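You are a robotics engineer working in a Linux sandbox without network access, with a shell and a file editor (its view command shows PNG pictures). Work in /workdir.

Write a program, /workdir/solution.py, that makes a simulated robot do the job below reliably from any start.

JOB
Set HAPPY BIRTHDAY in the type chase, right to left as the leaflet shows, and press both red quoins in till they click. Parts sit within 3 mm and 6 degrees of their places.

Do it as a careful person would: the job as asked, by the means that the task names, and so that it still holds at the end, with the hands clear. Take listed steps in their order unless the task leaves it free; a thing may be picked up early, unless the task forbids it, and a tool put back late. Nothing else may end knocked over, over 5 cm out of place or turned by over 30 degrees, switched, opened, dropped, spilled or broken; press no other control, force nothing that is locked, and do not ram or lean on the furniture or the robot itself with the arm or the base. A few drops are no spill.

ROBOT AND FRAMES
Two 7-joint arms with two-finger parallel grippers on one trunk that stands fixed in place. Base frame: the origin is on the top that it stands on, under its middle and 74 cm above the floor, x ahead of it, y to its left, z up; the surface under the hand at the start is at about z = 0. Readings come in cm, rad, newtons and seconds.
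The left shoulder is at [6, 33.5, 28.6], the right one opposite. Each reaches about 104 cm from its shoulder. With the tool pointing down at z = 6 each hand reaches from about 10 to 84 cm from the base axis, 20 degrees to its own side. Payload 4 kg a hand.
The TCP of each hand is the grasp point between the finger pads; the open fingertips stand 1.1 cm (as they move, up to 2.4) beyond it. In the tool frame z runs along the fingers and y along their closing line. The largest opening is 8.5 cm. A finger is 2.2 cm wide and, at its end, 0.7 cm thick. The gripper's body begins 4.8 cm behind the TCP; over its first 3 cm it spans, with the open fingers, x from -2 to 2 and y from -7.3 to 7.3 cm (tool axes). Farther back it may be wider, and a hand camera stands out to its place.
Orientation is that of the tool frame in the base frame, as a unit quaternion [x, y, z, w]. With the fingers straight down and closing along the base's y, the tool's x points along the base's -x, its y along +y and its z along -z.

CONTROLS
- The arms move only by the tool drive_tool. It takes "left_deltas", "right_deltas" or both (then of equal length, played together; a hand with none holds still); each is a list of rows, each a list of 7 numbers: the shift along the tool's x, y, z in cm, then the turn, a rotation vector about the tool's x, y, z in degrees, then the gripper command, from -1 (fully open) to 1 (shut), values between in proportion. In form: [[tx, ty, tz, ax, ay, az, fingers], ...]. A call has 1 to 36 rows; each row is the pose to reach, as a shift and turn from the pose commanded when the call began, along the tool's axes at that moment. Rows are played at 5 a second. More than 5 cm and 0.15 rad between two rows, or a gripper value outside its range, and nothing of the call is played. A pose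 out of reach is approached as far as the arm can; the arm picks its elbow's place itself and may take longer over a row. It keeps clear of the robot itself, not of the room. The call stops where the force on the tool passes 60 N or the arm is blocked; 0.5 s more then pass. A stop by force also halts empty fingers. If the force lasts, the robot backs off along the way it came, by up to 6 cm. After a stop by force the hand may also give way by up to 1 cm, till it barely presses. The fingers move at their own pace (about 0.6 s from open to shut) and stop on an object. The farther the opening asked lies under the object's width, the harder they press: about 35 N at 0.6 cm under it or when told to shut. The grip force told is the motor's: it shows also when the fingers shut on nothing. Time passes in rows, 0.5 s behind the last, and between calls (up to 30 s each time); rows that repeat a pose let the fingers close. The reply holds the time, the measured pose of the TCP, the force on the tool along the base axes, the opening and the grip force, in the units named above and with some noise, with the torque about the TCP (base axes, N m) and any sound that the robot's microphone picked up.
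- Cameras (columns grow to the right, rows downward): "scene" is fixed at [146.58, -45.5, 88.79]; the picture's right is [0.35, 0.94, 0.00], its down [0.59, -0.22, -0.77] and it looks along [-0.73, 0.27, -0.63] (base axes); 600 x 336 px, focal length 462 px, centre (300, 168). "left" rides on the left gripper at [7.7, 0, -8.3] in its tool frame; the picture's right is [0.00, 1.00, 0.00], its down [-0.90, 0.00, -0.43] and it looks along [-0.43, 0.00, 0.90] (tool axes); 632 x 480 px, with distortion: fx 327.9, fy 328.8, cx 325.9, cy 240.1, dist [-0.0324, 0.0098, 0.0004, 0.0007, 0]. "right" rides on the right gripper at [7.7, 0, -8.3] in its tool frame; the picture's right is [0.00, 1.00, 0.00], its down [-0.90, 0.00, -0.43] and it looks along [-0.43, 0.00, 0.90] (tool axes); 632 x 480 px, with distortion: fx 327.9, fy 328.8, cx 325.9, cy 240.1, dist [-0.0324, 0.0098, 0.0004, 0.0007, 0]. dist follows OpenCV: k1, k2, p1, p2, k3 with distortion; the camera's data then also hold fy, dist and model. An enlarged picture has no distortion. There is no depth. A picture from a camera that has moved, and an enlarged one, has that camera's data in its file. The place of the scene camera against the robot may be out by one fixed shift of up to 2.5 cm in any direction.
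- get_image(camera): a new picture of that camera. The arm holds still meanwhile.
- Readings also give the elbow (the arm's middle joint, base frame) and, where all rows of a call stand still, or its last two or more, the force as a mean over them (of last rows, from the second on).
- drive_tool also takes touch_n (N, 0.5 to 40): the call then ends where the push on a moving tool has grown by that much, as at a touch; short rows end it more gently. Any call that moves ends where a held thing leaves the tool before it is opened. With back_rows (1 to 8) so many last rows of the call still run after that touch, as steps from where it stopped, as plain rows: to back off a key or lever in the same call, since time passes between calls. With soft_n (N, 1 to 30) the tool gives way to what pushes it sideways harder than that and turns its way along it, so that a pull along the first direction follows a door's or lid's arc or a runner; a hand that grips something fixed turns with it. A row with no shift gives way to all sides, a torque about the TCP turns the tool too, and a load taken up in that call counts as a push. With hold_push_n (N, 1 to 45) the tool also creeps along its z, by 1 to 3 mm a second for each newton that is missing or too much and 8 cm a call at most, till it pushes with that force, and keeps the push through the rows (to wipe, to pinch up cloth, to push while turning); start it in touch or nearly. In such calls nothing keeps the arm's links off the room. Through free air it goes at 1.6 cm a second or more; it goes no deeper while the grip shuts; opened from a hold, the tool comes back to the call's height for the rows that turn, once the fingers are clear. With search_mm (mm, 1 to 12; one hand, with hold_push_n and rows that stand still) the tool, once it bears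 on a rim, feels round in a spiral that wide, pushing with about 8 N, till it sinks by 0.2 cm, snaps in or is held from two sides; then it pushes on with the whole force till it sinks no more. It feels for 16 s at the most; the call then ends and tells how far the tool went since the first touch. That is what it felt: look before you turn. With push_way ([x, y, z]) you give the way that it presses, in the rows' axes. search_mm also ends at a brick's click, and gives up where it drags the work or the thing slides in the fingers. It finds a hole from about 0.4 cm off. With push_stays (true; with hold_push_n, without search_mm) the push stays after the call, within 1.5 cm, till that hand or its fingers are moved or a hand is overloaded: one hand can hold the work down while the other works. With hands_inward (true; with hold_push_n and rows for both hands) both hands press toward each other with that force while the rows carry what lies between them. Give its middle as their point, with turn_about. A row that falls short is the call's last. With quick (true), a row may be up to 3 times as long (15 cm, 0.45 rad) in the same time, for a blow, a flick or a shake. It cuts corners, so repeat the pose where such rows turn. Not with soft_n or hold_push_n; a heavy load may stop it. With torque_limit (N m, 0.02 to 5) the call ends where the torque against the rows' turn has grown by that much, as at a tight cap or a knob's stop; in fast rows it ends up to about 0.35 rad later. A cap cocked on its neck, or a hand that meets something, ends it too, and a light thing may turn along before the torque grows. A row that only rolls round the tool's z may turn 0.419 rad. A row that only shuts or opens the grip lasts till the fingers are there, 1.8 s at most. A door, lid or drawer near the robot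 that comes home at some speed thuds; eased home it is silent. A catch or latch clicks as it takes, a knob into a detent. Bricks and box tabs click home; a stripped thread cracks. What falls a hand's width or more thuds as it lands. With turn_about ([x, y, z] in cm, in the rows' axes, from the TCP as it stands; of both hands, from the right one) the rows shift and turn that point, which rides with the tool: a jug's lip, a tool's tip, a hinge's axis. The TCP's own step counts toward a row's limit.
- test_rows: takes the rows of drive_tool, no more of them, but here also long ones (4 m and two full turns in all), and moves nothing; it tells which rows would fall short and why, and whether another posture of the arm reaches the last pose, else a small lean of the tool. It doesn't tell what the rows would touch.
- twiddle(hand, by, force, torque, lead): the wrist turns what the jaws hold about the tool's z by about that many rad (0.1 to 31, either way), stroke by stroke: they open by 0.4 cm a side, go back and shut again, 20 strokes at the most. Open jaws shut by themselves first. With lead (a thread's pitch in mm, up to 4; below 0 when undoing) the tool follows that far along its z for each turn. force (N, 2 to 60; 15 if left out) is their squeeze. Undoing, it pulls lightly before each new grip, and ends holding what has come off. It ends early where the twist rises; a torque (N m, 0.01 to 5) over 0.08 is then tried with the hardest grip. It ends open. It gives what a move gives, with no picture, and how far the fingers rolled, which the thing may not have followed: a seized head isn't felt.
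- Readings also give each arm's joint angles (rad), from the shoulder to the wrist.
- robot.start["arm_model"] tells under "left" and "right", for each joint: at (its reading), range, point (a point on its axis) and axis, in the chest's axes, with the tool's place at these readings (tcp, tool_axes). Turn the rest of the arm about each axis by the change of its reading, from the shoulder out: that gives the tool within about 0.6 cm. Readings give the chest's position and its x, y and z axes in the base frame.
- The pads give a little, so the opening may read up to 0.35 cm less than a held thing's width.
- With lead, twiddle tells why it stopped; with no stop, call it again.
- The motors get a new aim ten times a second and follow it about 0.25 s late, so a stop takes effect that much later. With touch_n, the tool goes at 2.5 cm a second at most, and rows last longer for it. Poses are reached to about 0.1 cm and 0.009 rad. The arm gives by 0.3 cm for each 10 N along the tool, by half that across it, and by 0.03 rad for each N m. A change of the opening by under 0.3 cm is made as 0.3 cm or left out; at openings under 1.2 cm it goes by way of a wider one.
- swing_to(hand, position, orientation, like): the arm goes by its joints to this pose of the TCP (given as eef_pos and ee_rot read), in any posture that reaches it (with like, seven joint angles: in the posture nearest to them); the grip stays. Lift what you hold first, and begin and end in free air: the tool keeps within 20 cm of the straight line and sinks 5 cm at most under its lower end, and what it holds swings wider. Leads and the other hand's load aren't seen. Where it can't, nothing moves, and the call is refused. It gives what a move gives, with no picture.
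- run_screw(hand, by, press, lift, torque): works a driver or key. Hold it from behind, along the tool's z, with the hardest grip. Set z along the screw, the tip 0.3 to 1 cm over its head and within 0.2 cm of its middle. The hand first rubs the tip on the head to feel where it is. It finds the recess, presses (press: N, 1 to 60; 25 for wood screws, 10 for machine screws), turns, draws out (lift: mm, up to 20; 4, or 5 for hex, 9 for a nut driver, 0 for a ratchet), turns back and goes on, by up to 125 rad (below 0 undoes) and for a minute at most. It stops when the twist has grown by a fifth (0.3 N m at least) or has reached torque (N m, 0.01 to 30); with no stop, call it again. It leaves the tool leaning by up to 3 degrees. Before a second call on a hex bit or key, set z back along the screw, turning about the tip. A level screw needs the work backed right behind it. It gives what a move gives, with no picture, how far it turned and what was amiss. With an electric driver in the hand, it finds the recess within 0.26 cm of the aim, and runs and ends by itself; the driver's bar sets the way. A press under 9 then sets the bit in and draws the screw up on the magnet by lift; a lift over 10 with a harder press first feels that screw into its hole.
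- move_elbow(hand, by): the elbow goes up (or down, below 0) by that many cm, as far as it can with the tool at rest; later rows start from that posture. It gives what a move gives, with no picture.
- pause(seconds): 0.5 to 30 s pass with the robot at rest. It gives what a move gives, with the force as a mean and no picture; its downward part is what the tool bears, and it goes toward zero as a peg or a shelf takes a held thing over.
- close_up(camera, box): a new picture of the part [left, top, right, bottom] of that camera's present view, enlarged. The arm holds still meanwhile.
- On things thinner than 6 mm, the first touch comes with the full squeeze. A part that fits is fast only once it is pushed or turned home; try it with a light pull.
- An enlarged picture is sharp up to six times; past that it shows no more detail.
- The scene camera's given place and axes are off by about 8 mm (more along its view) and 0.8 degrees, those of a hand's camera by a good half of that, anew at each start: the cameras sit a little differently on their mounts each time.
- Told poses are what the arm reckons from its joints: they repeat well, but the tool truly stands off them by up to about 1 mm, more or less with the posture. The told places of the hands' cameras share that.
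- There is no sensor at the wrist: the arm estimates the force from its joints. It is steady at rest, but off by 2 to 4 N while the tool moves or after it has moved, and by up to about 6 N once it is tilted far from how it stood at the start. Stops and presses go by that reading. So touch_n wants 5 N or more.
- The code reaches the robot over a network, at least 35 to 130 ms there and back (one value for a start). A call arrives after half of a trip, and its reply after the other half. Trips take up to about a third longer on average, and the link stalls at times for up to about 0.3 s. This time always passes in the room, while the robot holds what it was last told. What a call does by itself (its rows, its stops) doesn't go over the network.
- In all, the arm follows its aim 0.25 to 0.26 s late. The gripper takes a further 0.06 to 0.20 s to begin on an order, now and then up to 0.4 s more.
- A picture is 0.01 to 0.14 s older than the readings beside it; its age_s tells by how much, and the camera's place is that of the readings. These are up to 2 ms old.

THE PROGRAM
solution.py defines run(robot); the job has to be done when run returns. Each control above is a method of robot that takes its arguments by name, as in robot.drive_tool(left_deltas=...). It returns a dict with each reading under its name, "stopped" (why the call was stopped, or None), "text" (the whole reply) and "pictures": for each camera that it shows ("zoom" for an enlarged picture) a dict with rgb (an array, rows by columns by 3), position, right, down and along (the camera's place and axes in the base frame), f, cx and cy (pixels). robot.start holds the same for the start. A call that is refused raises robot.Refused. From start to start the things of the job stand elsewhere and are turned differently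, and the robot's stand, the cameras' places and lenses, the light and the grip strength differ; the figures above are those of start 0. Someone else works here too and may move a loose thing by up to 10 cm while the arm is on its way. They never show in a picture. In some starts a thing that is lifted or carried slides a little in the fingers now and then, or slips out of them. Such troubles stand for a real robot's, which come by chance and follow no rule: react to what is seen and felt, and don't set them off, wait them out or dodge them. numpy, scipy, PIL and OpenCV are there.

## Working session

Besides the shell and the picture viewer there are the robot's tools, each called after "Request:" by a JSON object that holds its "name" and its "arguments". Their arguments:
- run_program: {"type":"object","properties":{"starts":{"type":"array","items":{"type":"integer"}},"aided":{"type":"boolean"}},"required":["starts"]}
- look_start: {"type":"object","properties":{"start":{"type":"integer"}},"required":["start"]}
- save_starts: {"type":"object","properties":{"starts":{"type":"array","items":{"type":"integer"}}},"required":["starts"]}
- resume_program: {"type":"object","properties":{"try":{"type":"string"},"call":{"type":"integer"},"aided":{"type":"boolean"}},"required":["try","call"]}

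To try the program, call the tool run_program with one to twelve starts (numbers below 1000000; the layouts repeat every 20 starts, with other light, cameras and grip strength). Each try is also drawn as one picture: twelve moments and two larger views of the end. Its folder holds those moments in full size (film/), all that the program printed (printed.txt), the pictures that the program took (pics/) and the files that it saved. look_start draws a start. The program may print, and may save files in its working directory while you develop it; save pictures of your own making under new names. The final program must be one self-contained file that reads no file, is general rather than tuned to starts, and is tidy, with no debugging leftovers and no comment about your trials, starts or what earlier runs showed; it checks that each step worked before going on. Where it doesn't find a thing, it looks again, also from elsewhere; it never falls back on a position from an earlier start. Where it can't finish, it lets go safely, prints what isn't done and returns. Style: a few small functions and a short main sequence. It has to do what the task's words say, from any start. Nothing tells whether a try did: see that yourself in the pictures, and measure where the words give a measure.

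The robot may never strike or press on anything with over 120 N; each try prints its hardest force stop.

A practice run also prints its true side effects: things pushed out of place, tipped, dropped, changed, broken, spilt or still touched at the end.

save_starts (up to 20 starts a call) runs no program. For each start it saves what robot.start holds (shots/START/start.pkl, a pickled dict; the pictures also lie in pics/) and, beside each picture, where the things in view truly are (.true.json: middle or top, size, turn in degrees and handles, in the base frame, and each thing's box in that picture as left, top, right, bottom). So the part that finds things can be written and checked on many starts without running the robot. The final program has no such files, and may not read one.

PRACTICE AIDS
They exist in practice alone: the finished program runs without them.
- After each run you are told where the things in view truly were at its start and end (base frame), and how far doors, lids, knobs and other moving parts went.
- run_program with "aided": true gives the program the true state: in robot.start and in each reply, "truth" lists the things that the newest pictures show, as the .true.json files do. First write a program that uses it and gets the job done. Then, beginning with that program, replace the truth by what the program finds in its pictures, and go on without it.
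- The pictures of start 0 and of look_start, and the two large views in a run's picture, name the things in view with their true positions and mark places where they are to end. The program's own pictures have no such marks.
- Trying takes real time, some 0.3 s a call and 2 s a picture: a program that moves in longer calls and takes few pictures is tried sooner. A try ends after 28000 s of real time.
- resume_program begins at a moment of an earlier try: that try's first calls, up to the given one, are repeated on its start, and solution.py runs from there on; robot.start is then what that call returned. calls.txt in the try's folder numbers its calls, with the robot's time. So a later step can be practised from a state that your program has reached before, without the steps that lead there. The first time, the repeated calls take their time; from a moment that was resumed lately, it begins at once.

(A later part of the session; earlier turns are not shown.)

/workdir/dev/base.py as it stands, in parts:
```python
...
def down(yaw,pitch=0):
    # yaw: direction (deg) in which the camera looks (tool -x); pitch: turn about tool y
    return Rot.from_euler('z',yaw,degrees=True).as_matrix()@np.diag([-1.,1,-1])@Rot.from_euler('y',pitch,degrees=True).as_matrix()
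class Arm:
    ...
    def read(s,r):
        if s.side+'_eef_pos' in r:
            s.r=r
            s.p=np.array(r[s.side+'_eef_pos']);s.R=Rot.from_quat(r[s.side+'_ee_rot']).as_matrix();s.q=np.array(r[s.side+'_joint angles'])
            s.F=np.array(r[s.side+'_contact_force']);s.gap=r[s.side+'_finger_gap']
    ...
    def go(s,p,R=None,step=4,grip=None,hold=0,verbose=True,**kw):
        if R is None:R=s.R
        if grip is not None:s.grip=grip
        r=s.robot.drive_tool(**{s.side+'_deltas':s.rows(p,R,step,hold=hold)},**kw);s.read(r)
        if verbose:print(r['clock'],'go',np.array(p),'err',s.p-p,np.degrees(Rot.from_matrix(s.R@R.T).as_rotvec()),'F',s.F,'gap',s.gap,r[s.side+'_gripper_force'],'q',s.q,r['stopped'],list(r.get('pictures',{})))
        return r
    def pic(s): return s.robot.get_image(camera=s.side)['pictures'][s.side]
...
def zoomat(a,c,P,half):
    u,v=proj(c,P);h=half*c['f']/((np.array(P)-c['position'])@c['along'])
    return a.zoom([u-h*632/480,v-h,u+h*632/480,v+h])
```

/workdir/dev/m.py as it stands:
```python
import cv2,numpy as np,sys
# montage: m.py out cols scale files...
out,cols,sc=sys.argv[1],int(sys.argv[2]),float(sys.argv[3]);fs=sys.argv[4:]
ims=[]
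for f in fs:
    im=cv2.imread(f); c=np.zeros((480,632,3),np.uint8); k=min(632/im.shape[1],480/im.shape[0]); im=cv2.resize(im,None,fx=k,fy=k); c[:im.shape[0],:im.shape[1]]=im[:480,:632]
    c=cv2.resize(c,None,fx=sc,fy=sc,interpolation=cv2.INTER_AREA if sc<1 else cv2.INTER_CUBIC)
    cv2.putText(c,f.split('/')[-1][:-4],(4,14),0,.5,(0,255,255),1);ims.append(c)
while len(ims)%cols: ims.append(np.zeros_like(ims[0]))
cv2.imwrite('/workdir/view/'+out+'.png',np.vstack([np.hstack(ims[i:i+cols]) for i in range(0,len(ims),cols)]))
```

Request:
{"name": "run_program", "arguments": {"starts": [0]}}

```text
start 0: the program ran to its end; ended at 16 s after 28 calls; force stops 0; side effects: none; picture: runs/005_start0/film.png
truly, at the start (base frame, cm): wooden letter h block middle [53.6, -17.4, 1.2], turned 104.0 degrees; wooden letter a block middle [60.6, -16.0, 1.2], turned 124.0 degrees; wooden letter p block middle [64.0, 5.0, 1.2], turned 53.0 degrees; wooden letter p block middle [50.2, 5.9, 1.2], turned -25.0 degrees; wooden letter y block middle [77.7, 8.6, 1.2], turned 82.0 degrees; wooden letter b block middle [79.6, -13.1, 1.2], turned -168.0 degrees; wooden letter i block middle [35.6, -16.1, 1.2], turned 114.0 degrees; wooden letter r block middle [92.4, -6.4, 1.2], turned -128.0 degrees; wooden letter t block middle [41.2, -23.3, 1.2], turned -17.0 degrees; wooden letter h block middle [57.0, 10.3, 1.2], turned -163.0 degrees; wooden letter d block middle [17.3, -1.0, 1.2], turned -176.0 degrees; wooden letter a block middle [41.9, -3.1, 1.2], turned -6.0 degrees; wooden letter y block middle [29.2, 8.4, 1.2], turned 34.0 degrees; red quoin middle [71.9, 1.3, 1.0], turned -169.0 degrees; red quoin middle [77.8, -30.4, 1.0], turned -63.0 degrees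; type leaflet middle [55.7, 25.5, 13.3], turned 4.0 degrees
truly, at the end (base frame, cm): wooden letter h block middle [53.6, -17.4, 1.2], turned 104.0 degrees; wooden letter a block middle [60.6, -16.0, 1.2], turned 124.0 degrees; wooden letter p block middle [64.0, 5.0, 1.2], turned 53.0 degrees; wooden letter p block middle [50.2, 5.9, 1.2], turned -25.0 degrees; wooden letter y block middle [77.7, 8.6, 1.2], turned 82.0 degrees; wooden letter b block middle [79.6, -13.1, 1.2], turned -168.0 degrees; wooden letter i block middle [35.6, -16.1, 1.2], turned 114.0 degrees; wooden letter r block middle [92.4, -6.4, 1.2], turned -128.0 degrees; wooden letter t block middle [41.2, -23.3, 1.2], turned -17.0 degrees; wooden letter h block middle [57.0, 10.3, 1.2], turned -163.0 degrees; wooden letter d block middle [17.3, -1.0, 1.2], turned -176.0 degrees; wooden letter a block middle [41.9, -3.1, 1.2], turned -6.0 degrees; wooden letter y block middle [29.2, 8.4, 1.2], turned 34.0 degrees; red quoin middle [71.9, 1.3, 1.0], turned -169.0 degrees; red quoin middle [77.8, -30.4, 1.0], turned -63.0 degrees; wooden letter e block middle [72.3, -11.9, 1.2], turned 2.0 degrees
    3.] off [ 7.594  0.021 -8.235] age 0.026
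zero 10.6 [56.97 -5.   14.04] [0.001 1.    0.001 0.001] q[ 0.113  0.948 -0.864  1.208  0.7    1.279  2.192] F[-1.  -0.2 -1.3]
img None [56.97 -5.   14.04] [0] q[ 0.113  0.948 -0.864  1.208  0.7    1.279  2.192] F[-1.  -0.2 -1.3]
      cam [49.36 -4.98 22.26] [ 4312.    -3. -9023.] [   16. 10000.     4.] off [ 7.594  0.021 -8.235] age 0.034
y.03 11.6 [56.97 -5.   14.04] [0.001 1.    0.001 0.001] q[ 0.113  0.948 -0.864  1.208  0.7    1.279  2.192] F[-1.  -0.2 -1.1]
img None [56.97 -5.   14.04] [0] q[ 0.113  0.948 -0.864  1.208  0.7    1.279  2.192] F[-1.  -0.2 -1.1]
      cam [49.36 -4.98 22.26] [ 4312.    -3. -9023.] [   16. 10000.     4.] off [ 7.594  0.021 -8.235] age 0.042
y.03 12.7 [57.02 -4.89 14.03] [0.001 1.    0.001 0.001] q[ 0.117  0.948 -0.862  1.204  0.7    1.281  2.192] F[-1.1 -0.9 -1.3]
img None [57.02 -4.89 14.03] [0] q[ 0.117  0.948 -0.862  1.204  0.7    1.281  2.192] F[-1.1 -0.9 -1.3]
      cam [49.39 -4.87 22.24] [ 4309.    -7. -9024.] [   18. 10000.     1.] off [ 7.614  0.021 -8.225] age 0.017
y.03 13.7 [57.02 -4.89 14.03] [0.001 1.    0.001 0.001] q[ 0.115  0.948 -0.862  1.204  0.7    1.281  2.192] F[-1.1 -0.9 -1.4]
img None [57.02 -4.89 14.03] [0] q[ 0.115  0.948 -0.862  1.204  0.7    1.281  2.192] F[-1.1 -0.9 -1.4]
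      cam [49.39 -4.88 22.25] [ 4310.    -7. -9024.] [   18. 10000.     2.] off [ 7.614  0.011 -8.235] age 0.025
y.03 14.7 [57.02 -4.89 14.03] [0.001 1.    0.001 0.001] q[ 0.115  0.948 -0.862  1.204  0.7    1.281  2.192] F[-1.1 -1.  -1.3]
img None [57.02 -4.89 14.03] [0] q[ 0.115  0.948 -0.862  1.204  0.7    1.281  2.192] F[-1.1 -1.  -1.3]
      cam [49.39 -4.87 22.25] [ 4310.    -7. -9024.] [   18. 10000.     2.] off [ 7.614  0.021 -8.235] age 0.033
z2 15.5 [57.   -4.85 11.98] [0.001 1.    0.    0.001] q[ 0.119  0.97  -0.848  1.227  0.714  1.241  2.178] F[-1.6 -0.7 -1. ]
img None [57.   -4.85 11.98] [0] q[ 0.119  0.97  -0.848  1.227  0.714  1.241  2.178] F[-1.6 -0.7 -1. ]
      cam [49.38 -4.8  20.23] [ 4308.    -8. -9025.] [   13. 10000.    -2.] off [ 7.604  0.035 -8.265] age 0.042
z2 16.3 [56.99 -4.89 10.02] [0.001 1.    0.    0.001] q[ 0.12   0.993 -0.834  1.25   0.73   1.199  2.166] F[-2.  -0.4 -0.4]
img None [56.99 -4.89 10.02] [0] q[ 0.12   0.993 -0.834  1.25   0.73   1.199  2.166] F[-2.  -0.4 -0.4]
      cam [49.38 -4.87 18.25] [ 4308.    -5. -9025.] [   17. 10000.     3.] off [ 7.594  0.005 -8.245] age 0.017
[-0.38275, 0.57735, -1.0828, 1.44251, 0.50894, 1.42175, 2.43561]
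```

```bash
cd /workdir && cat $(ls -d runs/* | tail -1)/printed.txt
```

```text
2.5 go [57 -5 14] err [ 0.05 -0.13  0.04] [ 0.115 -0.115 -0.115] F [-1.1  0.5 -1.7] gap 8.52 0.0 q [ 0.11   0.946 -0.864  1.208  0.7    1.279  2.194] None []
img None [57.05 -5.13 14.04] [0] q[ 0.11   0.946 -0.864  1.208  0.7    1.279  2.194] F[-1.1  0.5 -1.7]
      cam [49.41 -5.09 22.29] [ 4309.     1. -9024.] [   15. 10000.     9.] off [ 7.624  0.041 -8.265] age 0.02
img None [57.05 -5.13 14.04] [0] q[ 0.11   0.946 -0.864  1.208  0.7    1.279  2.194] F[-1.1  0.5 -1.7]
      cam [49.41 -5.09 22.29] [ 4310.     1. -9023.] [   15. 10000.     9.] off [ 7.624  0.041 -8.265] age 0.013
img None [57.05 -5.13 14.04] [0] q[ 0.11   0.946 -0.864  1.208  0.7    1.279  2.194] F[-1.1  0.5 -1.7]
      cam [49.41 -5.09 22.29] [ 4310.     1. -9023.] [   16. 10000.     8.] off [ 7.624  0.041 -8.265] age 0.04
taken
pause 3.7 [57.05 -5.12 14.03] [0.001 1.    0.001 0.001] q[ 0.112  0.946 -0.864  1.208  0.7    1.279  2.194] F[-1.1  0.6 -1.7]
pause 4.8 [57.05 -5.13 14.03] [0.001 1.    0.001 0.001] q[ 0.112  0.946 -0.864  1.208  0.7    1.279  2.194] F[-1.1  0.6 -1.7]
pause 5.8 [57.05 -5.13 14.03] [0.001 1.    0.001 0.001] q[ 0.112  0.946 -0.864  1.208  0.7    1.279  2.194] F[-1.1  0.7 -1.6]
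img None [57.05 -5.13 14.03] [0] q[ 0.112  0.946 -0.864  1.208  0.7    1.279  2.194] F[-1.1  0.7 -1.6]
      cam [49.41 -5.09 22.28] [ 4309.    -2. -9024.] [   16. 10000.     5.] off [ 7.624  0.041 -8.265] age 0.044
zero 7.6 [56.97 -4.99 14.04] [0.001 1.    0.001 0.001] q[ 0.113  0.946 -0.864  1.208  0.7    1.279  2.192] F[-1.  -0.1 -1.2]
img None [56.97 -4.99 14.04] [0] q[ 0.113  0.946 -0.864  1.208  0.7    1.279  2.192] F[-1.  -0.1 -1.2]
      cam [49.36 -4.97 22.26] [ 4313.    -4. -9022.] [   16. 10000.     2.] off [ 7.594  0.021 -8.235] age 0.044
zero 8.6 [56.97 -5.   14.04] [0.001 1.    0.001 0.001] q[ 0.113  0.948 -0.864  1.208  0.7    1.279  2.192] F[-1.  -0.1 -1.2]
img None [56.97 -5.   14.04] [0] q[ 0.113  0.948 -0.864  1.208  0.7    1.279  2.192] F[-1.  -0.1 -1.2]
      cam [49.36 -4.98 22.26] [ 4312.    -3. -9023.] [   16. 10000.     4.] off [ 7.594  0.021 -8.235] age 0.042
zero 9.6 [56.97 -5.   14.04] [0.001 1.    0.001 0.001] q[ 0.113  0.948 -0.864  1.208  0.7    1.279  2.192] F[-1.  -0.2 -1.3]
img None [56.97 -5.   14.04] [0] q[ 0.113  0.948 -0.864  1.208  0.7    1.279  2.192] F[-1.  -0.2 -1.3]
      cam [49.36 -4.98 22.26] [ 4312.    -3. -9023.] [   15. 10000.     3.] off [ 7.594  0.021 -8.235] age 0.026
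zero 10.6 [56.97 -5.   14.04] [0.001 1.    0.001 0.001] q[ 0.113  0.948 -0.864  1.208  0.7    1.279  2.192] F[-1.  -0.2 -1.3]
img None [56.97 -5.   14.04] [0] q[ 0.113  0.948 -0.864  1.208  0.7    1.279  2.192] F[-1.  -0.2 -1.3]
      cam [49.36 -4.98 22.26] [ 4312.    -3. -9023.] [   16. 10000.     4.] off [ 7.594  0.021 -8.235] age 0.034
y.03 11.6 [56.97 -5.   14.04] [0.001 1.    0.001 0.001] q[ 0.113  0.948 -0.864  1.208  0.7    1.279  2.192] F[-1.  -0.2 -1.1]
img None [56.97 -5.   14.04] [0] q[ 0.113  0.948 -0.864  1.208  0.7    1.279  2.192] F[-1.  -0.2 -1.1]
      cam [49.36 -4.98 22.26] [ 4312.    -3. -9023.] [   16. 10000.     4.] off [ 7.594  0.021 -8.235] age 0.042
y.03 12.7 [57.02 -4.89 14.03] [0.001 1.    0.001 0.001] q[ 0.117  0.948 -0.862  1.204  0.7    1.281  2.192] F[-1.1 -0.9 -1.3]
img None [57.02 -4.89 14.03] [0] q[ 0.117  0.948 -0.862  1.204  0.7    1.281  2.192] F[-1.1 -0.9 -1.3]
      cam [49.39 -4.87 22.24] [ 4309.    -7. -9024.] [   18. 10000.     1.] off [ 7.614  0.021 -8.225] age 0.017
y.03 13.7 [57.02 -4.89 14.03] [0.001 1.    0.001 0.001] q[ 0.115  0.948 -0.862  1.204  0.7    1.281  2.192] F[-1.1 -0.9 -1.4]
img None [57.02 -4.89 14.03] [0] q[ 0.115  0.948 -0.862  1.204  0.7    1.281  2.192] F[-1.1 -0.9 -1.4]
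      cam [49.39 -4.88 22.25] [ 4310.    -7. -9024.] [   18. 10000.     2.] off [ 7.614  0.011 -8.235] age 0.025
y.03 14.7 [57.02 -4.89 14.03] [0.001 1.    0.001 0.001] q[ 0.115  0.948 -0.862  1.204  0.7    1.281  2.192] F[-1.1 -1.  -1.3]
img None [57.02 -4.89 14.03] [0] q[ 0.115  0.948 -0.862  1.204  0.7    1.281  2.192] F[-1.1 -1.  -1.3]
      cam [49.39 -4.87 22.25] [ 4310.    -7. -9024.] [   18. 10000.     2.] off [ 7.614  0.021 -8.235] age 0.033
z2 15.5 [57.   -4.85 11.98] [0.001 1.    0.    0.001] q[ 0.119  0.97  -0.848  1.227  0.714  1.241  2.178] F[-1.6 -0.7 -1. ]
img None [57.   -4.85 11.98] [0] q[ 0.119  0.97  -0.848  1.227  0.714  1.241  2.178] F[-1.6 -0.7 -1. ]
      cam [49.38 -4.8  20.23] [ 4308.    -8. -9025.] [   13. 10000.    -2.] off [ 7.604  0.035 -8.265] age 0.042
z2 16.3 [56.99 -4.89 10.02] [0.001 1.    0.    0.001] q[ 0.12   0.993 -0.834  1.25   0.73   1.199  2.166] F[-2.  -0.4 -0.4]
img None [56.99 -4.89 10.02] [0] q[ 0.12   0.993 -0.834  1.25   0.73   1.199  2.166] F[-2.  -0.4 -0.4]
      cam [49.38 -4.87 18.25] [ 4308.    -5. -9025.] [   17. 10000.     3.] off [ 7.594  0.005 -8.245] age 0.017
[-0.38275, 0.57735, -1.0828, 1.44251, 0.50894, 1.42175, 2.43561]
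```

```bash
cd /workdir && cat > dev/e3.py <<'E'
def run(robot):
    a=Arm(robot,'right');log=[]
    C=np.array([55.3,-5,1.6])
    def snap(tag,P=None,half=None):
        c=a.pic();log.append(dict(tag=tag,pic=c,p=a.p,R=a.R,q=a.q))
        if P is not None:
            log.append(dict(tag=tag+'z',pic=zoomat(a,c,P,half),p=a.p,R=a.R,q=a.q))
    for yaw,pitch,h in [(0,0,14),(0,25,16),(0,-15,8),(-60,0,14),(-90,20,16),(-90,0,7),(-130,0,14),(-180,0,14),(-180,0,7),(-180,-20,10),(-225,0,14),(-270,0,14)]:
        R=down(yaw,pitch);look=R@np.array([-.43,0,.9]);look=R@np.array([-.3,0,.954]);cam=C-look*(h+8)/-look[2]
        a.go(cam-R@np.array([7.7,0,-8.3]),R);snap('chase',C,11)
    a.go([55,-10,16],down(-135));a.go([55,-10,16],down(0))
    pickle.dump(log,open('chase0.pkl','wb'));log=[]
    T=[(53.6,-17.4),(60.6,-16),(64,5),(50.2,5.9),(77.7,8.6),(79.6,-13.1),(35.6,-16.1),(92.4,-6.4),(41.2,-23.3),(57,10.3),(17.3,-1),(41.9,-3.1),(29.2,8.4),(72.3,-11.9),(26.5,-12)]
    for x,y in T:
        P=np.array([x,y,2.3]);p=np.array([min(x,68),min(y,2),14.]);
        if x<40:p[0]=x+3
        a.go(p,down(0,0 if x<80 else -15));snap('block',P,2.2)
    pickle.dump(log,open('blocks0.pkl','wb'))
E
cat dev/base.py dev/e3.py > solution.py
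```

```text
(no output)
```

Request:
{"name": "run_program", "arguments": {"starts": [0]}}

```text
start 0: the program crashed; ended at 12 s after 18 calls; force stops 0; side effects: none; picture: runs/006_start0/film.png
truly, at the start (base frame, cm): wooden letter h block middle [53.6, -17.4, 1.2], turned 104.0 degrees; wooden letter a block middle [60.6, -16.0, 1.2], turned 124.0 degrees; wooden letter p block middle [64.0, 5.0, 1.2], turned 53.0 degrees; wooden letter p block middle [50.2, 5.9, 1.2], turned -25.0 degrees; wooden letter y block middle [77.7, 8.6, 1.2], turned 82.0 degrees; wooden letter b block middle [79.6, -13.1, 1.2], turned -168.0 degrees; wooden letter i block middle [35.6, -16.1, 1.2], turned 114.0 degrees; wooden letter r block middle [92.4, -6.4, 1.2], turned -128.0 degrees; wooden letter t block middle [41.2, -23.3, 1.2], turned -17.0 degrees; wooden letter h block middle [57.0, 10.3, 1.2], turned -163.0 degrees; wooden letter d block middle [17.3, -1.0, 1.2], turned -176.0 degrees; wooden letter a block middle [41.9, -3.1, 1.2], turned -6.0 degrees; wooden letter y block middle [29.2, 8.4, 1.2], turned 34.0 degrees; red quoin middle [71.9, 1.3, 1.0], turned -169.0 degrees; red quoin middle [77.8, -30.4, 1.0], turned -63.0 degrees; type leaflet middle [55.7, 25.5, 13.3], turned 4.0 degrees
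truly, at the end (base frame, cm): wooden letter h block middle [53.6, -17.4, 1.2], turned 104.0 degrees; wooden letter a block middle [60.6, -16.0, 1.2], turned 124.0 degrees; wooden letter p block middle [64.0, 5.0, 1.2], turned 53.0 degrees; wooden letter p block middle [50.2, 5.9, 1.2], turned -25.0 degrees; wooden letter y block middle [77.7, 8.6, 1.2], turned 82.0 degrees; wooden letter b block middle [79.6, -13.1, 1.2], turned -168.0 degrees; wooden letter i block middle [35.6, -16.1, 1.2], turned 114.0 degrees; wooden letter r block middle [92.4, -6.4, 1.2], turned -128.0 degrees; wooden letter t block middle [41.2, -23.3, 1.2], turned -17.0 degrees; wooden letter h block middle [57.0, 10.3, 1.2], turned -163.0 degrees; wooden letter d block middle [17.3, -1.0, 1.2], turned -176.0 degrees; wooden letter a block middle [41.9, -3.1, 1.2], turned -6.0 degrees; wooden letter y block middle [29.2, 8.4, 1.2], turned 34.0 degrees; red quoin middle [71.9, 1.3, 1.0], turned -169.0 degrees; red quoin middle [77.8, -30.4, 1.0], turned -63.0 degrees; wooden letter e block middle [72.3, -11.9, 1.2], turned 2.0 degrees
1.8 go [56.082 -5.    15.3  ] err [ 0.008  0.05  -0.04 ] [-0.115  0.115 -0.115] F [-0.8  0.7 -1.1] gap 8.52 0.1 q [ 0.113  0.922 -0.873  1.222  0.688  1.297  2.182] None []
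3.8 go [61.949 -5.    14.823] err [-0.939 -0.06   0.107] [ 0.137 -4.267  0.087] F [ 0.3 -1.7 -1.8] gap 8.52 0.1 q [ 0.358  1.33  -0.817  0.145  0.618  2.032  2.625] None []
6.0 go [54.71  -5.    11.576] err [-0.03  -0.01   0.034] [-0.242  0.068  0.084] F [-0.4  0.1 -2.2] gap 8.52 0.0 q [ 0.159  0.796 -0.752  1.606  0.922  0.902  1.855] None []
8.5 go [55.691 -5.677 15.3  ] err [ 0.029  0.037 -0.06 ] [ 0.031  0.511 -0.257] F [ 0.8  0.7 -1.5] gap 8.52 0.0 q [ 0.187  0.838 -0.635  1.248  0.483  1.215  1.262] None []
10.1 go [ 55.3   -10.463  15.167] err [-0.01   0.093  0.073] [ 0.044 -0.479 -0.084] F [-0.2  0.2 -0.1] gap 8.52 0.0 q [-0.176  0.756 -0.717  1.538  0.192  0.855  1.098] None []
11.6 go [55.3   -7.983  8.3  ] err [-0.02  -0.077 -0.13 ] [0.243 0.081 0.324] F [-0.1  0.5 -1.8] gap 8.52 0.1 q [ 0.218  0.852 -0.45   1.407  0.401  0.976  0.815] None []
Traceback (most recent call last):
  File "solution.py", line 44, in run
    a.go(cam-R@np.array([7.7,0,-8.3]),R);snap('chase',C,11)
                                         ~~~~^^^^^^^^^^^^^^
  File "solution.py", line 41, in snap
    log.append(dict(tag=tag+'z',pic=zoomat(a,c,P,half),p=a.p,R=a.R,q=a.q))
                                    ~~~~~~^^^^^^^^^^^^
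  File "solution.py", line 34, in zoomat
    return a.zoom([u-h*632/480,v-h,u+h*632/480,v+h])
           ~~~~~~^^^^^^^^^^^^^^^^^^^^^^^^^^^^^^^^^^^
  File "solution.py", line 28, in zoom
    def zoom(s,box): return s.robot.close_up(camera=s.side,box=[float(b) for b in box])['pictures']['zoom']
                            ~~~~~~~~~~~~~~~~^^^^^^^^^^^^^^^^^^^^^^^^^^^^^^^^^^^^^^^^^^^
Refused: -40.37379367244449 is not a number from 0 to 480
```

```bash
cd /workdir && d=$(ls -d runs/* | tail -1); cut -c1-200 $d/printed.txt; ls $d; python3 dev/m.py a 4 0.7 $(ls $d/pics/*zoom.png | head -12);  python3 dev/m.py b 5 0.5 $(ls $d/pics/*zoom.png | tail -n +13)
```

```text
1.8 go [56.082 -5.    15.3  ] err [ 0.008  0.05  -0.04 ] [-0.115  0.115 -0.115] F [-0.8  0.7 -1.1] gap 8.52 0.1 q [ 0.113  0.922 -0.873  1.222  0.688  1.297  2.182] None []
3.8 go [61.949 -5.    14.823] err [-0.939 -0.06   0.107] [ 0.137 -4.267  0.087] F [ 0.3 -1.7 -1.8] gap 8.52 0.1 q [ 0.358  1.33  -0.817  0.145  0.618  2.032  2.625] None []
6.0 go [54.71  -5.    11.576] err [-0.03  -0.01   0.034] [-0.242  0.068  0.084] F [-0.4  0.1 -2.2] gap 8.52 0.0 q [ 0.159  0.796 -0.752  1.606  0.922  0.902  1.855] None []
8.5 go [55.691 -5.677 15.3  ] err [ 0.029  0.037 -0.06 ] [ 0.031  0.511 -0.257] F [ 0.8  0.7 -1.5] gap 8.52 0.0 q [ 0.187  0.838 -0.635  1.248  0.483  1.215  1.262] None []
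10.1 go [ 55.3   -10.463  15.167] err [-0.01   0.093  0.073] [ 0.044 -0.479 -0.084] F [-0.2  0.2 -0.1] gap 8.52 0.0 q [-0.176  0.756 -0.717  1.538  0.192  0.855  1.098] None []
11.6 go [55.3   -7.983  8.3  ] err [-0.02  -0.077 -0.13 ] [0.243 0.081 0.324] F [-0.1  0.5 -1.8] gap 8.52 0.1 q [ 0.218  0.852 -0.45   1.407  0.401  0.976  0.815] None []
Traceback (most recent call last):
  File "solution.py", line 44, in run
    a.go(cam-R@np.array([7.7,0,-8.3]),R);snap('chase',C,11)
                                         ~~~~^^^^^^^^^^^^^^
  File "solution.py", line 41, in snap
    log.append(dict(tag=tag+'z',pic=zoomat(a,c,P,half),p=a.p,R=a.R,q=a.q))
                                    ~~~~~~^^^^^^^^^^^^
  File "solution.py", line 34, in zoomat
    return a.zoom([u-h*632/480,v-h,u+h*632/480,v+h])
           ~~~~~~^^^^^^^^^^^^^^^^^^^^^^^^^^^^^^^^^^^
  File "solution.py", line 28, in zoom
    def zoom(s,box): return s.robot.close_up(camera=s.side,box=[float(b) for b in box])['pictures']['zoom']
                            ~~~~~~~~~~~~~~~~^^^^^^^^^^^^^^^^^^^^^^^^^^^^^^^^^^^^^^^^^^^
Refused: -40.37379367244449 is not a number from 0 to 480
calls.txt
film
film.png
pics
printed.txt
solution.pyTraceback (most recent call last):
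  File "/workdir/dev/m.py", line 10, in <module>
    cv2.imwrite('/workdir/view/'+out+'.png',np.vstack([np.hstack(ims[i:i+cols]) for i in range(0,len(ims),cols)]))
                                            ~~~~~~~~~^^^^^^^^^^^^^^^^^^^^^^^^^^^^^^^^^^^^^^^^^^^^^^^^^^^^^^^^^^^^
    return _nx.concatenate(arrs, 0, dtype=dtype, casting=casting)
           ~~~~~~~~~~~~~~~^^^^^^^^^^^^^^^^^^^^^^^^^^^^^^^^^^^^^^^
ValueError: need at least one array to concatenate
```

View /workdir/view/a.png

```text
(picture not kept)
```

View /workdir/view/b.png

```text
The path /workdir/view/b.png does not exist. Please provide a valid path.
```

```bash
cd /workdir && python3 - <<'E'
s=open('dev/base.py').read()
s=s.replace("box=[float(b) for b in box]","box=[float(b) for b in np.clip(box,0,[632,480,632,480])]")
open('dev/base.py','w').write(s)
E
cat dev/base.py dev/e3.py > solution.py
```

```text
(no output)
```

Request:
{"name": "run_program", "arguments": {"starts": [0]}}

```text
start 0: the program ran to its end; ended at 66 s after 83 calls; force stops 0; side effects: none; picture: runs/007_start0/film.png
truly, at the start (base frame, cm): wooden letter h block middle [53.6, -17.4, 1.2], turned 104.0 degrees; wooden letter a block middle [60.6, -16.0, 1.2], turned 124.0 degrees; wooden letter p block middle [64.0, 5.0, 1.2], turned 53.0 degrees; wooden letter p block middle [50.2, 5.9, 1.2], turned -25.0 degrees; wooden letter y block middle [77.7, 8.6, 1.2], turned 82.0 degrees; wooden letter b block middle [79.6, -13.1, 1.2], turned -168.0 degrees; wooden letter i block middle [35.6, -16.1, 1.2], turned 114.0 degrees; wooden letter r block middle [92.4, -6.4, 1.2], turned -128.0 degrees; wooden letter t block middle [41.2, -23.3, 1.2], turned -17.0 degrees; wooden letter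 h block middle [57.0, 10.3, 1.2], turned -163.0 degrees; wooden letter d block middle [17.3, -1.0, 1.2], turned -176.0 degrees; wooden letter a block middle [41.9, -3.1, 1.2], turned -6.0 degrees; wooden letter y block middle [29.2, 8.4, 1.2], turned 34.0 degrees; red quoin middle [71.9, 1.3, 1.0], turned -169.0 degrees; red quoin middle [77.8, -30.4, 1.0], turned -63.0 degrees; type leaflet middle [55.7, 25.5, 13.3], turned 4.0 degrees
truly, at the end (base frame, cm): wooden letter h block middle [53.6, -17.4, 1.2], turned 104.0 degrees; wooden letter a block middle [60.6, -16.0, 1.2], turned 124.0 degrees; wooden letter p block middle [64.0, 5.0, 1.2], turned 53.0 degrees; wooden letter p block middle [50.2, 5.9, 1.2], turned -25.0 degrees; wooden letter y block middle [77.7, 8.6, 1.2], turned 82.0 degrees; wooden letter b block middle [79.6, -13.1, 1.2], turned -168.0 degrees; wooden letter i block middle [35.6, -16.1, 1.2], turned 114.0 degrees; wooden letter r block middle [92.4, -6.4, 1.2], turned -128.0 degrees; wooden letter t block middle [41.2, -23.3, 1.2], turned -17.0 degrees; wooden letter h block middle [57.0, 10.3, 1.2], turned -163.0 degrees; wooden letter d block middle [17.3, -1.0, 1.2], turned -176.0 degrees; wooden letter a block middle [41.9, -3.1, 1.2], turned -6.0 degrees; wooden letter y block middle [29.2, 8.4, 1.2], turned 34.0 degrees; red quoin middle [71.9, 1.3, 1.0], turned -169.0 degrees; red quoin middle [77.8, -30.4, 1.0], turned -63.0 degrees; wooden letter n block middle [26.3, -12.2, 1.2], turned -1.0 degrees
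356  0.644  1.232  2.234] None []
33.0 go [ 53.6 -17.4  14. ] err [-0.03  0.07 -0.07] [ 0.    -0.229 -0.344] F [ 1.   0.  -2.3] gap 8.52 0.0 q [-0.176  0.794 -0.873  1.546  0.656  1.11   2.29 ] None []
34.1 go [ 60.6 -16.   14. ] err [0.   0.06 0.01] [0.115 0.229 0.344] F [ 0.1 -0.1 -0.8] gap 8.52 0.0 q [-0.091  0.922 -0.84   1.244  0.67   1.257  2.402] None []
36.5 go [64.  2. 14.] err [ 0.04 -0.24  0.02] [0.115 0.    0.229] F [-0.4  0.  -2.3] gap 8.52 0.0 q [ 0.346  1.143 -0.78   0.646  0.695  1.511  2.363] None []
38.8 go [50.2  2.  14. ] err [ 0.    0.19 -0.02] [ 0.    -0.115 -0.229] F [-0.8  0.6 -2. ] gap 8.52 0.0 q [ 0.272  0.902 -0.833  1.285  0.665  1.23   2.014] None []
40.9 go [68.  2. 14.] err [-0.06  0.09 -0.07] [ 0.    -0.115 -0.229] F [ 0.5 -0.5 -0.8] gap 8.52 0.1 q [ 0.452  1.286 -0.738  0.223  0.709  1.686  2.534] None []
42.5 go [ 68.  -13.1  14. ] err [ 0.04 -0.06  0.13] [ 0.115 -0.229  0.115] F [-0.8  0.8 -4.3] gap 8.52 0.1 q [ 0.051  1.08  -0.815  0.833  0.705  1.435  2.519] None []
44.8 go [ 38.6 -16.1  14. ] err [ 0.03 -0.08  0.2 ] [-0.458 -0.115  0.   ] F [ 0.5 -0.8 -2.4] gap 8.52 0.1 q [-0.202  0.569 -0.972  1.99   0.609  0.909  2.047] None []
47.8 go [68.  -6.4 14. ] err [ 0.01  0.03 -0.17] [0.326 0.409 0.158] F [-0.2  0.3 -2.4] gap 8.52 0.1 q [ 0.131  0.97  -0.754  1.119  0.84   1.103  2.234] None []
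50.8 go [ 41.2 -23.3  14. ] err [-0.05  0.06 -0.03] [0.    0.    0.115] F [ 1.4  0.  -0.9] gap 8.52 0.0 q [-0.424  0.574 -0.986  2.002  0.616  0.899  2.248] None []
53.8 go [57.  2. 14.] err [ 0.12 -0.11 -0.04] [0.    0.    0.115] F [ 0.4  1.9 -1.7] gap 8.52 0.0 q [ 0.286  1.007 -0.803  1.019  0.674  1.349  2.176] None []
56.6 go [20.3 -1.  14. ] err [-0.04  0.1   0.06] [ 0.    -0.115  0.115] F [ 1.3  0.6 -1.5] gap 8.52 0.0 q [ 0.473  0.517 -0.934  2.044  0.559  0.853  1.415] None []
58.5 go [41.9 -3.1 14. ] err [ 0.08 -0.15 -0.07] [ 0.     0.344 -0.344] F [-2.  -0.8 -1.4] gap 8.52 0.1 q [ 0.157  0.735 -0.878  1.663  0.63   1.054  1.901] None []
60.5 go [32.2  2.  14. ] err [-0.09  0.15 -0.03] [-0.229 -0.115  0.   ] F [-0.2  0.3 -0.7] gap 8.52 0.0 q [ 0.374  0.677 -0.876  1.765  0.613  1.     1.653] None []
63.2 go [ 68.  -11.9  14. ] err [-0.02 -0.03 -0.1 ] [0.115 0.229 0.115] F [-0.2  0.9 -2.2] gap 8.52 0.1 q [ 0.084  1.091 -0.791  0.801  0.686  1.447  2.519] None []
65.9 go [ 29.5 -12.   14. ] err [-0.05  0.02 -0.13] [ 0.115 -0.458 -0.115] F [ 0.4  1.5 -0.1] gap 8.52 0.0 q [-0.021  0.459 -0.995  2.157  0.557  0.796  1.81 ] None []
```

```bash
cd /workdir && d=$(ls -d runs/* | tail -1); ls $d; python3 dev/m.py b 5 0.5 $(ls $d/pics/*zoom.png | tail -n +13)
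```

```text
blocks0.pkl
calls.txt
chase0.pkl
film
film.png
pics
printed.txt
solution.py
```

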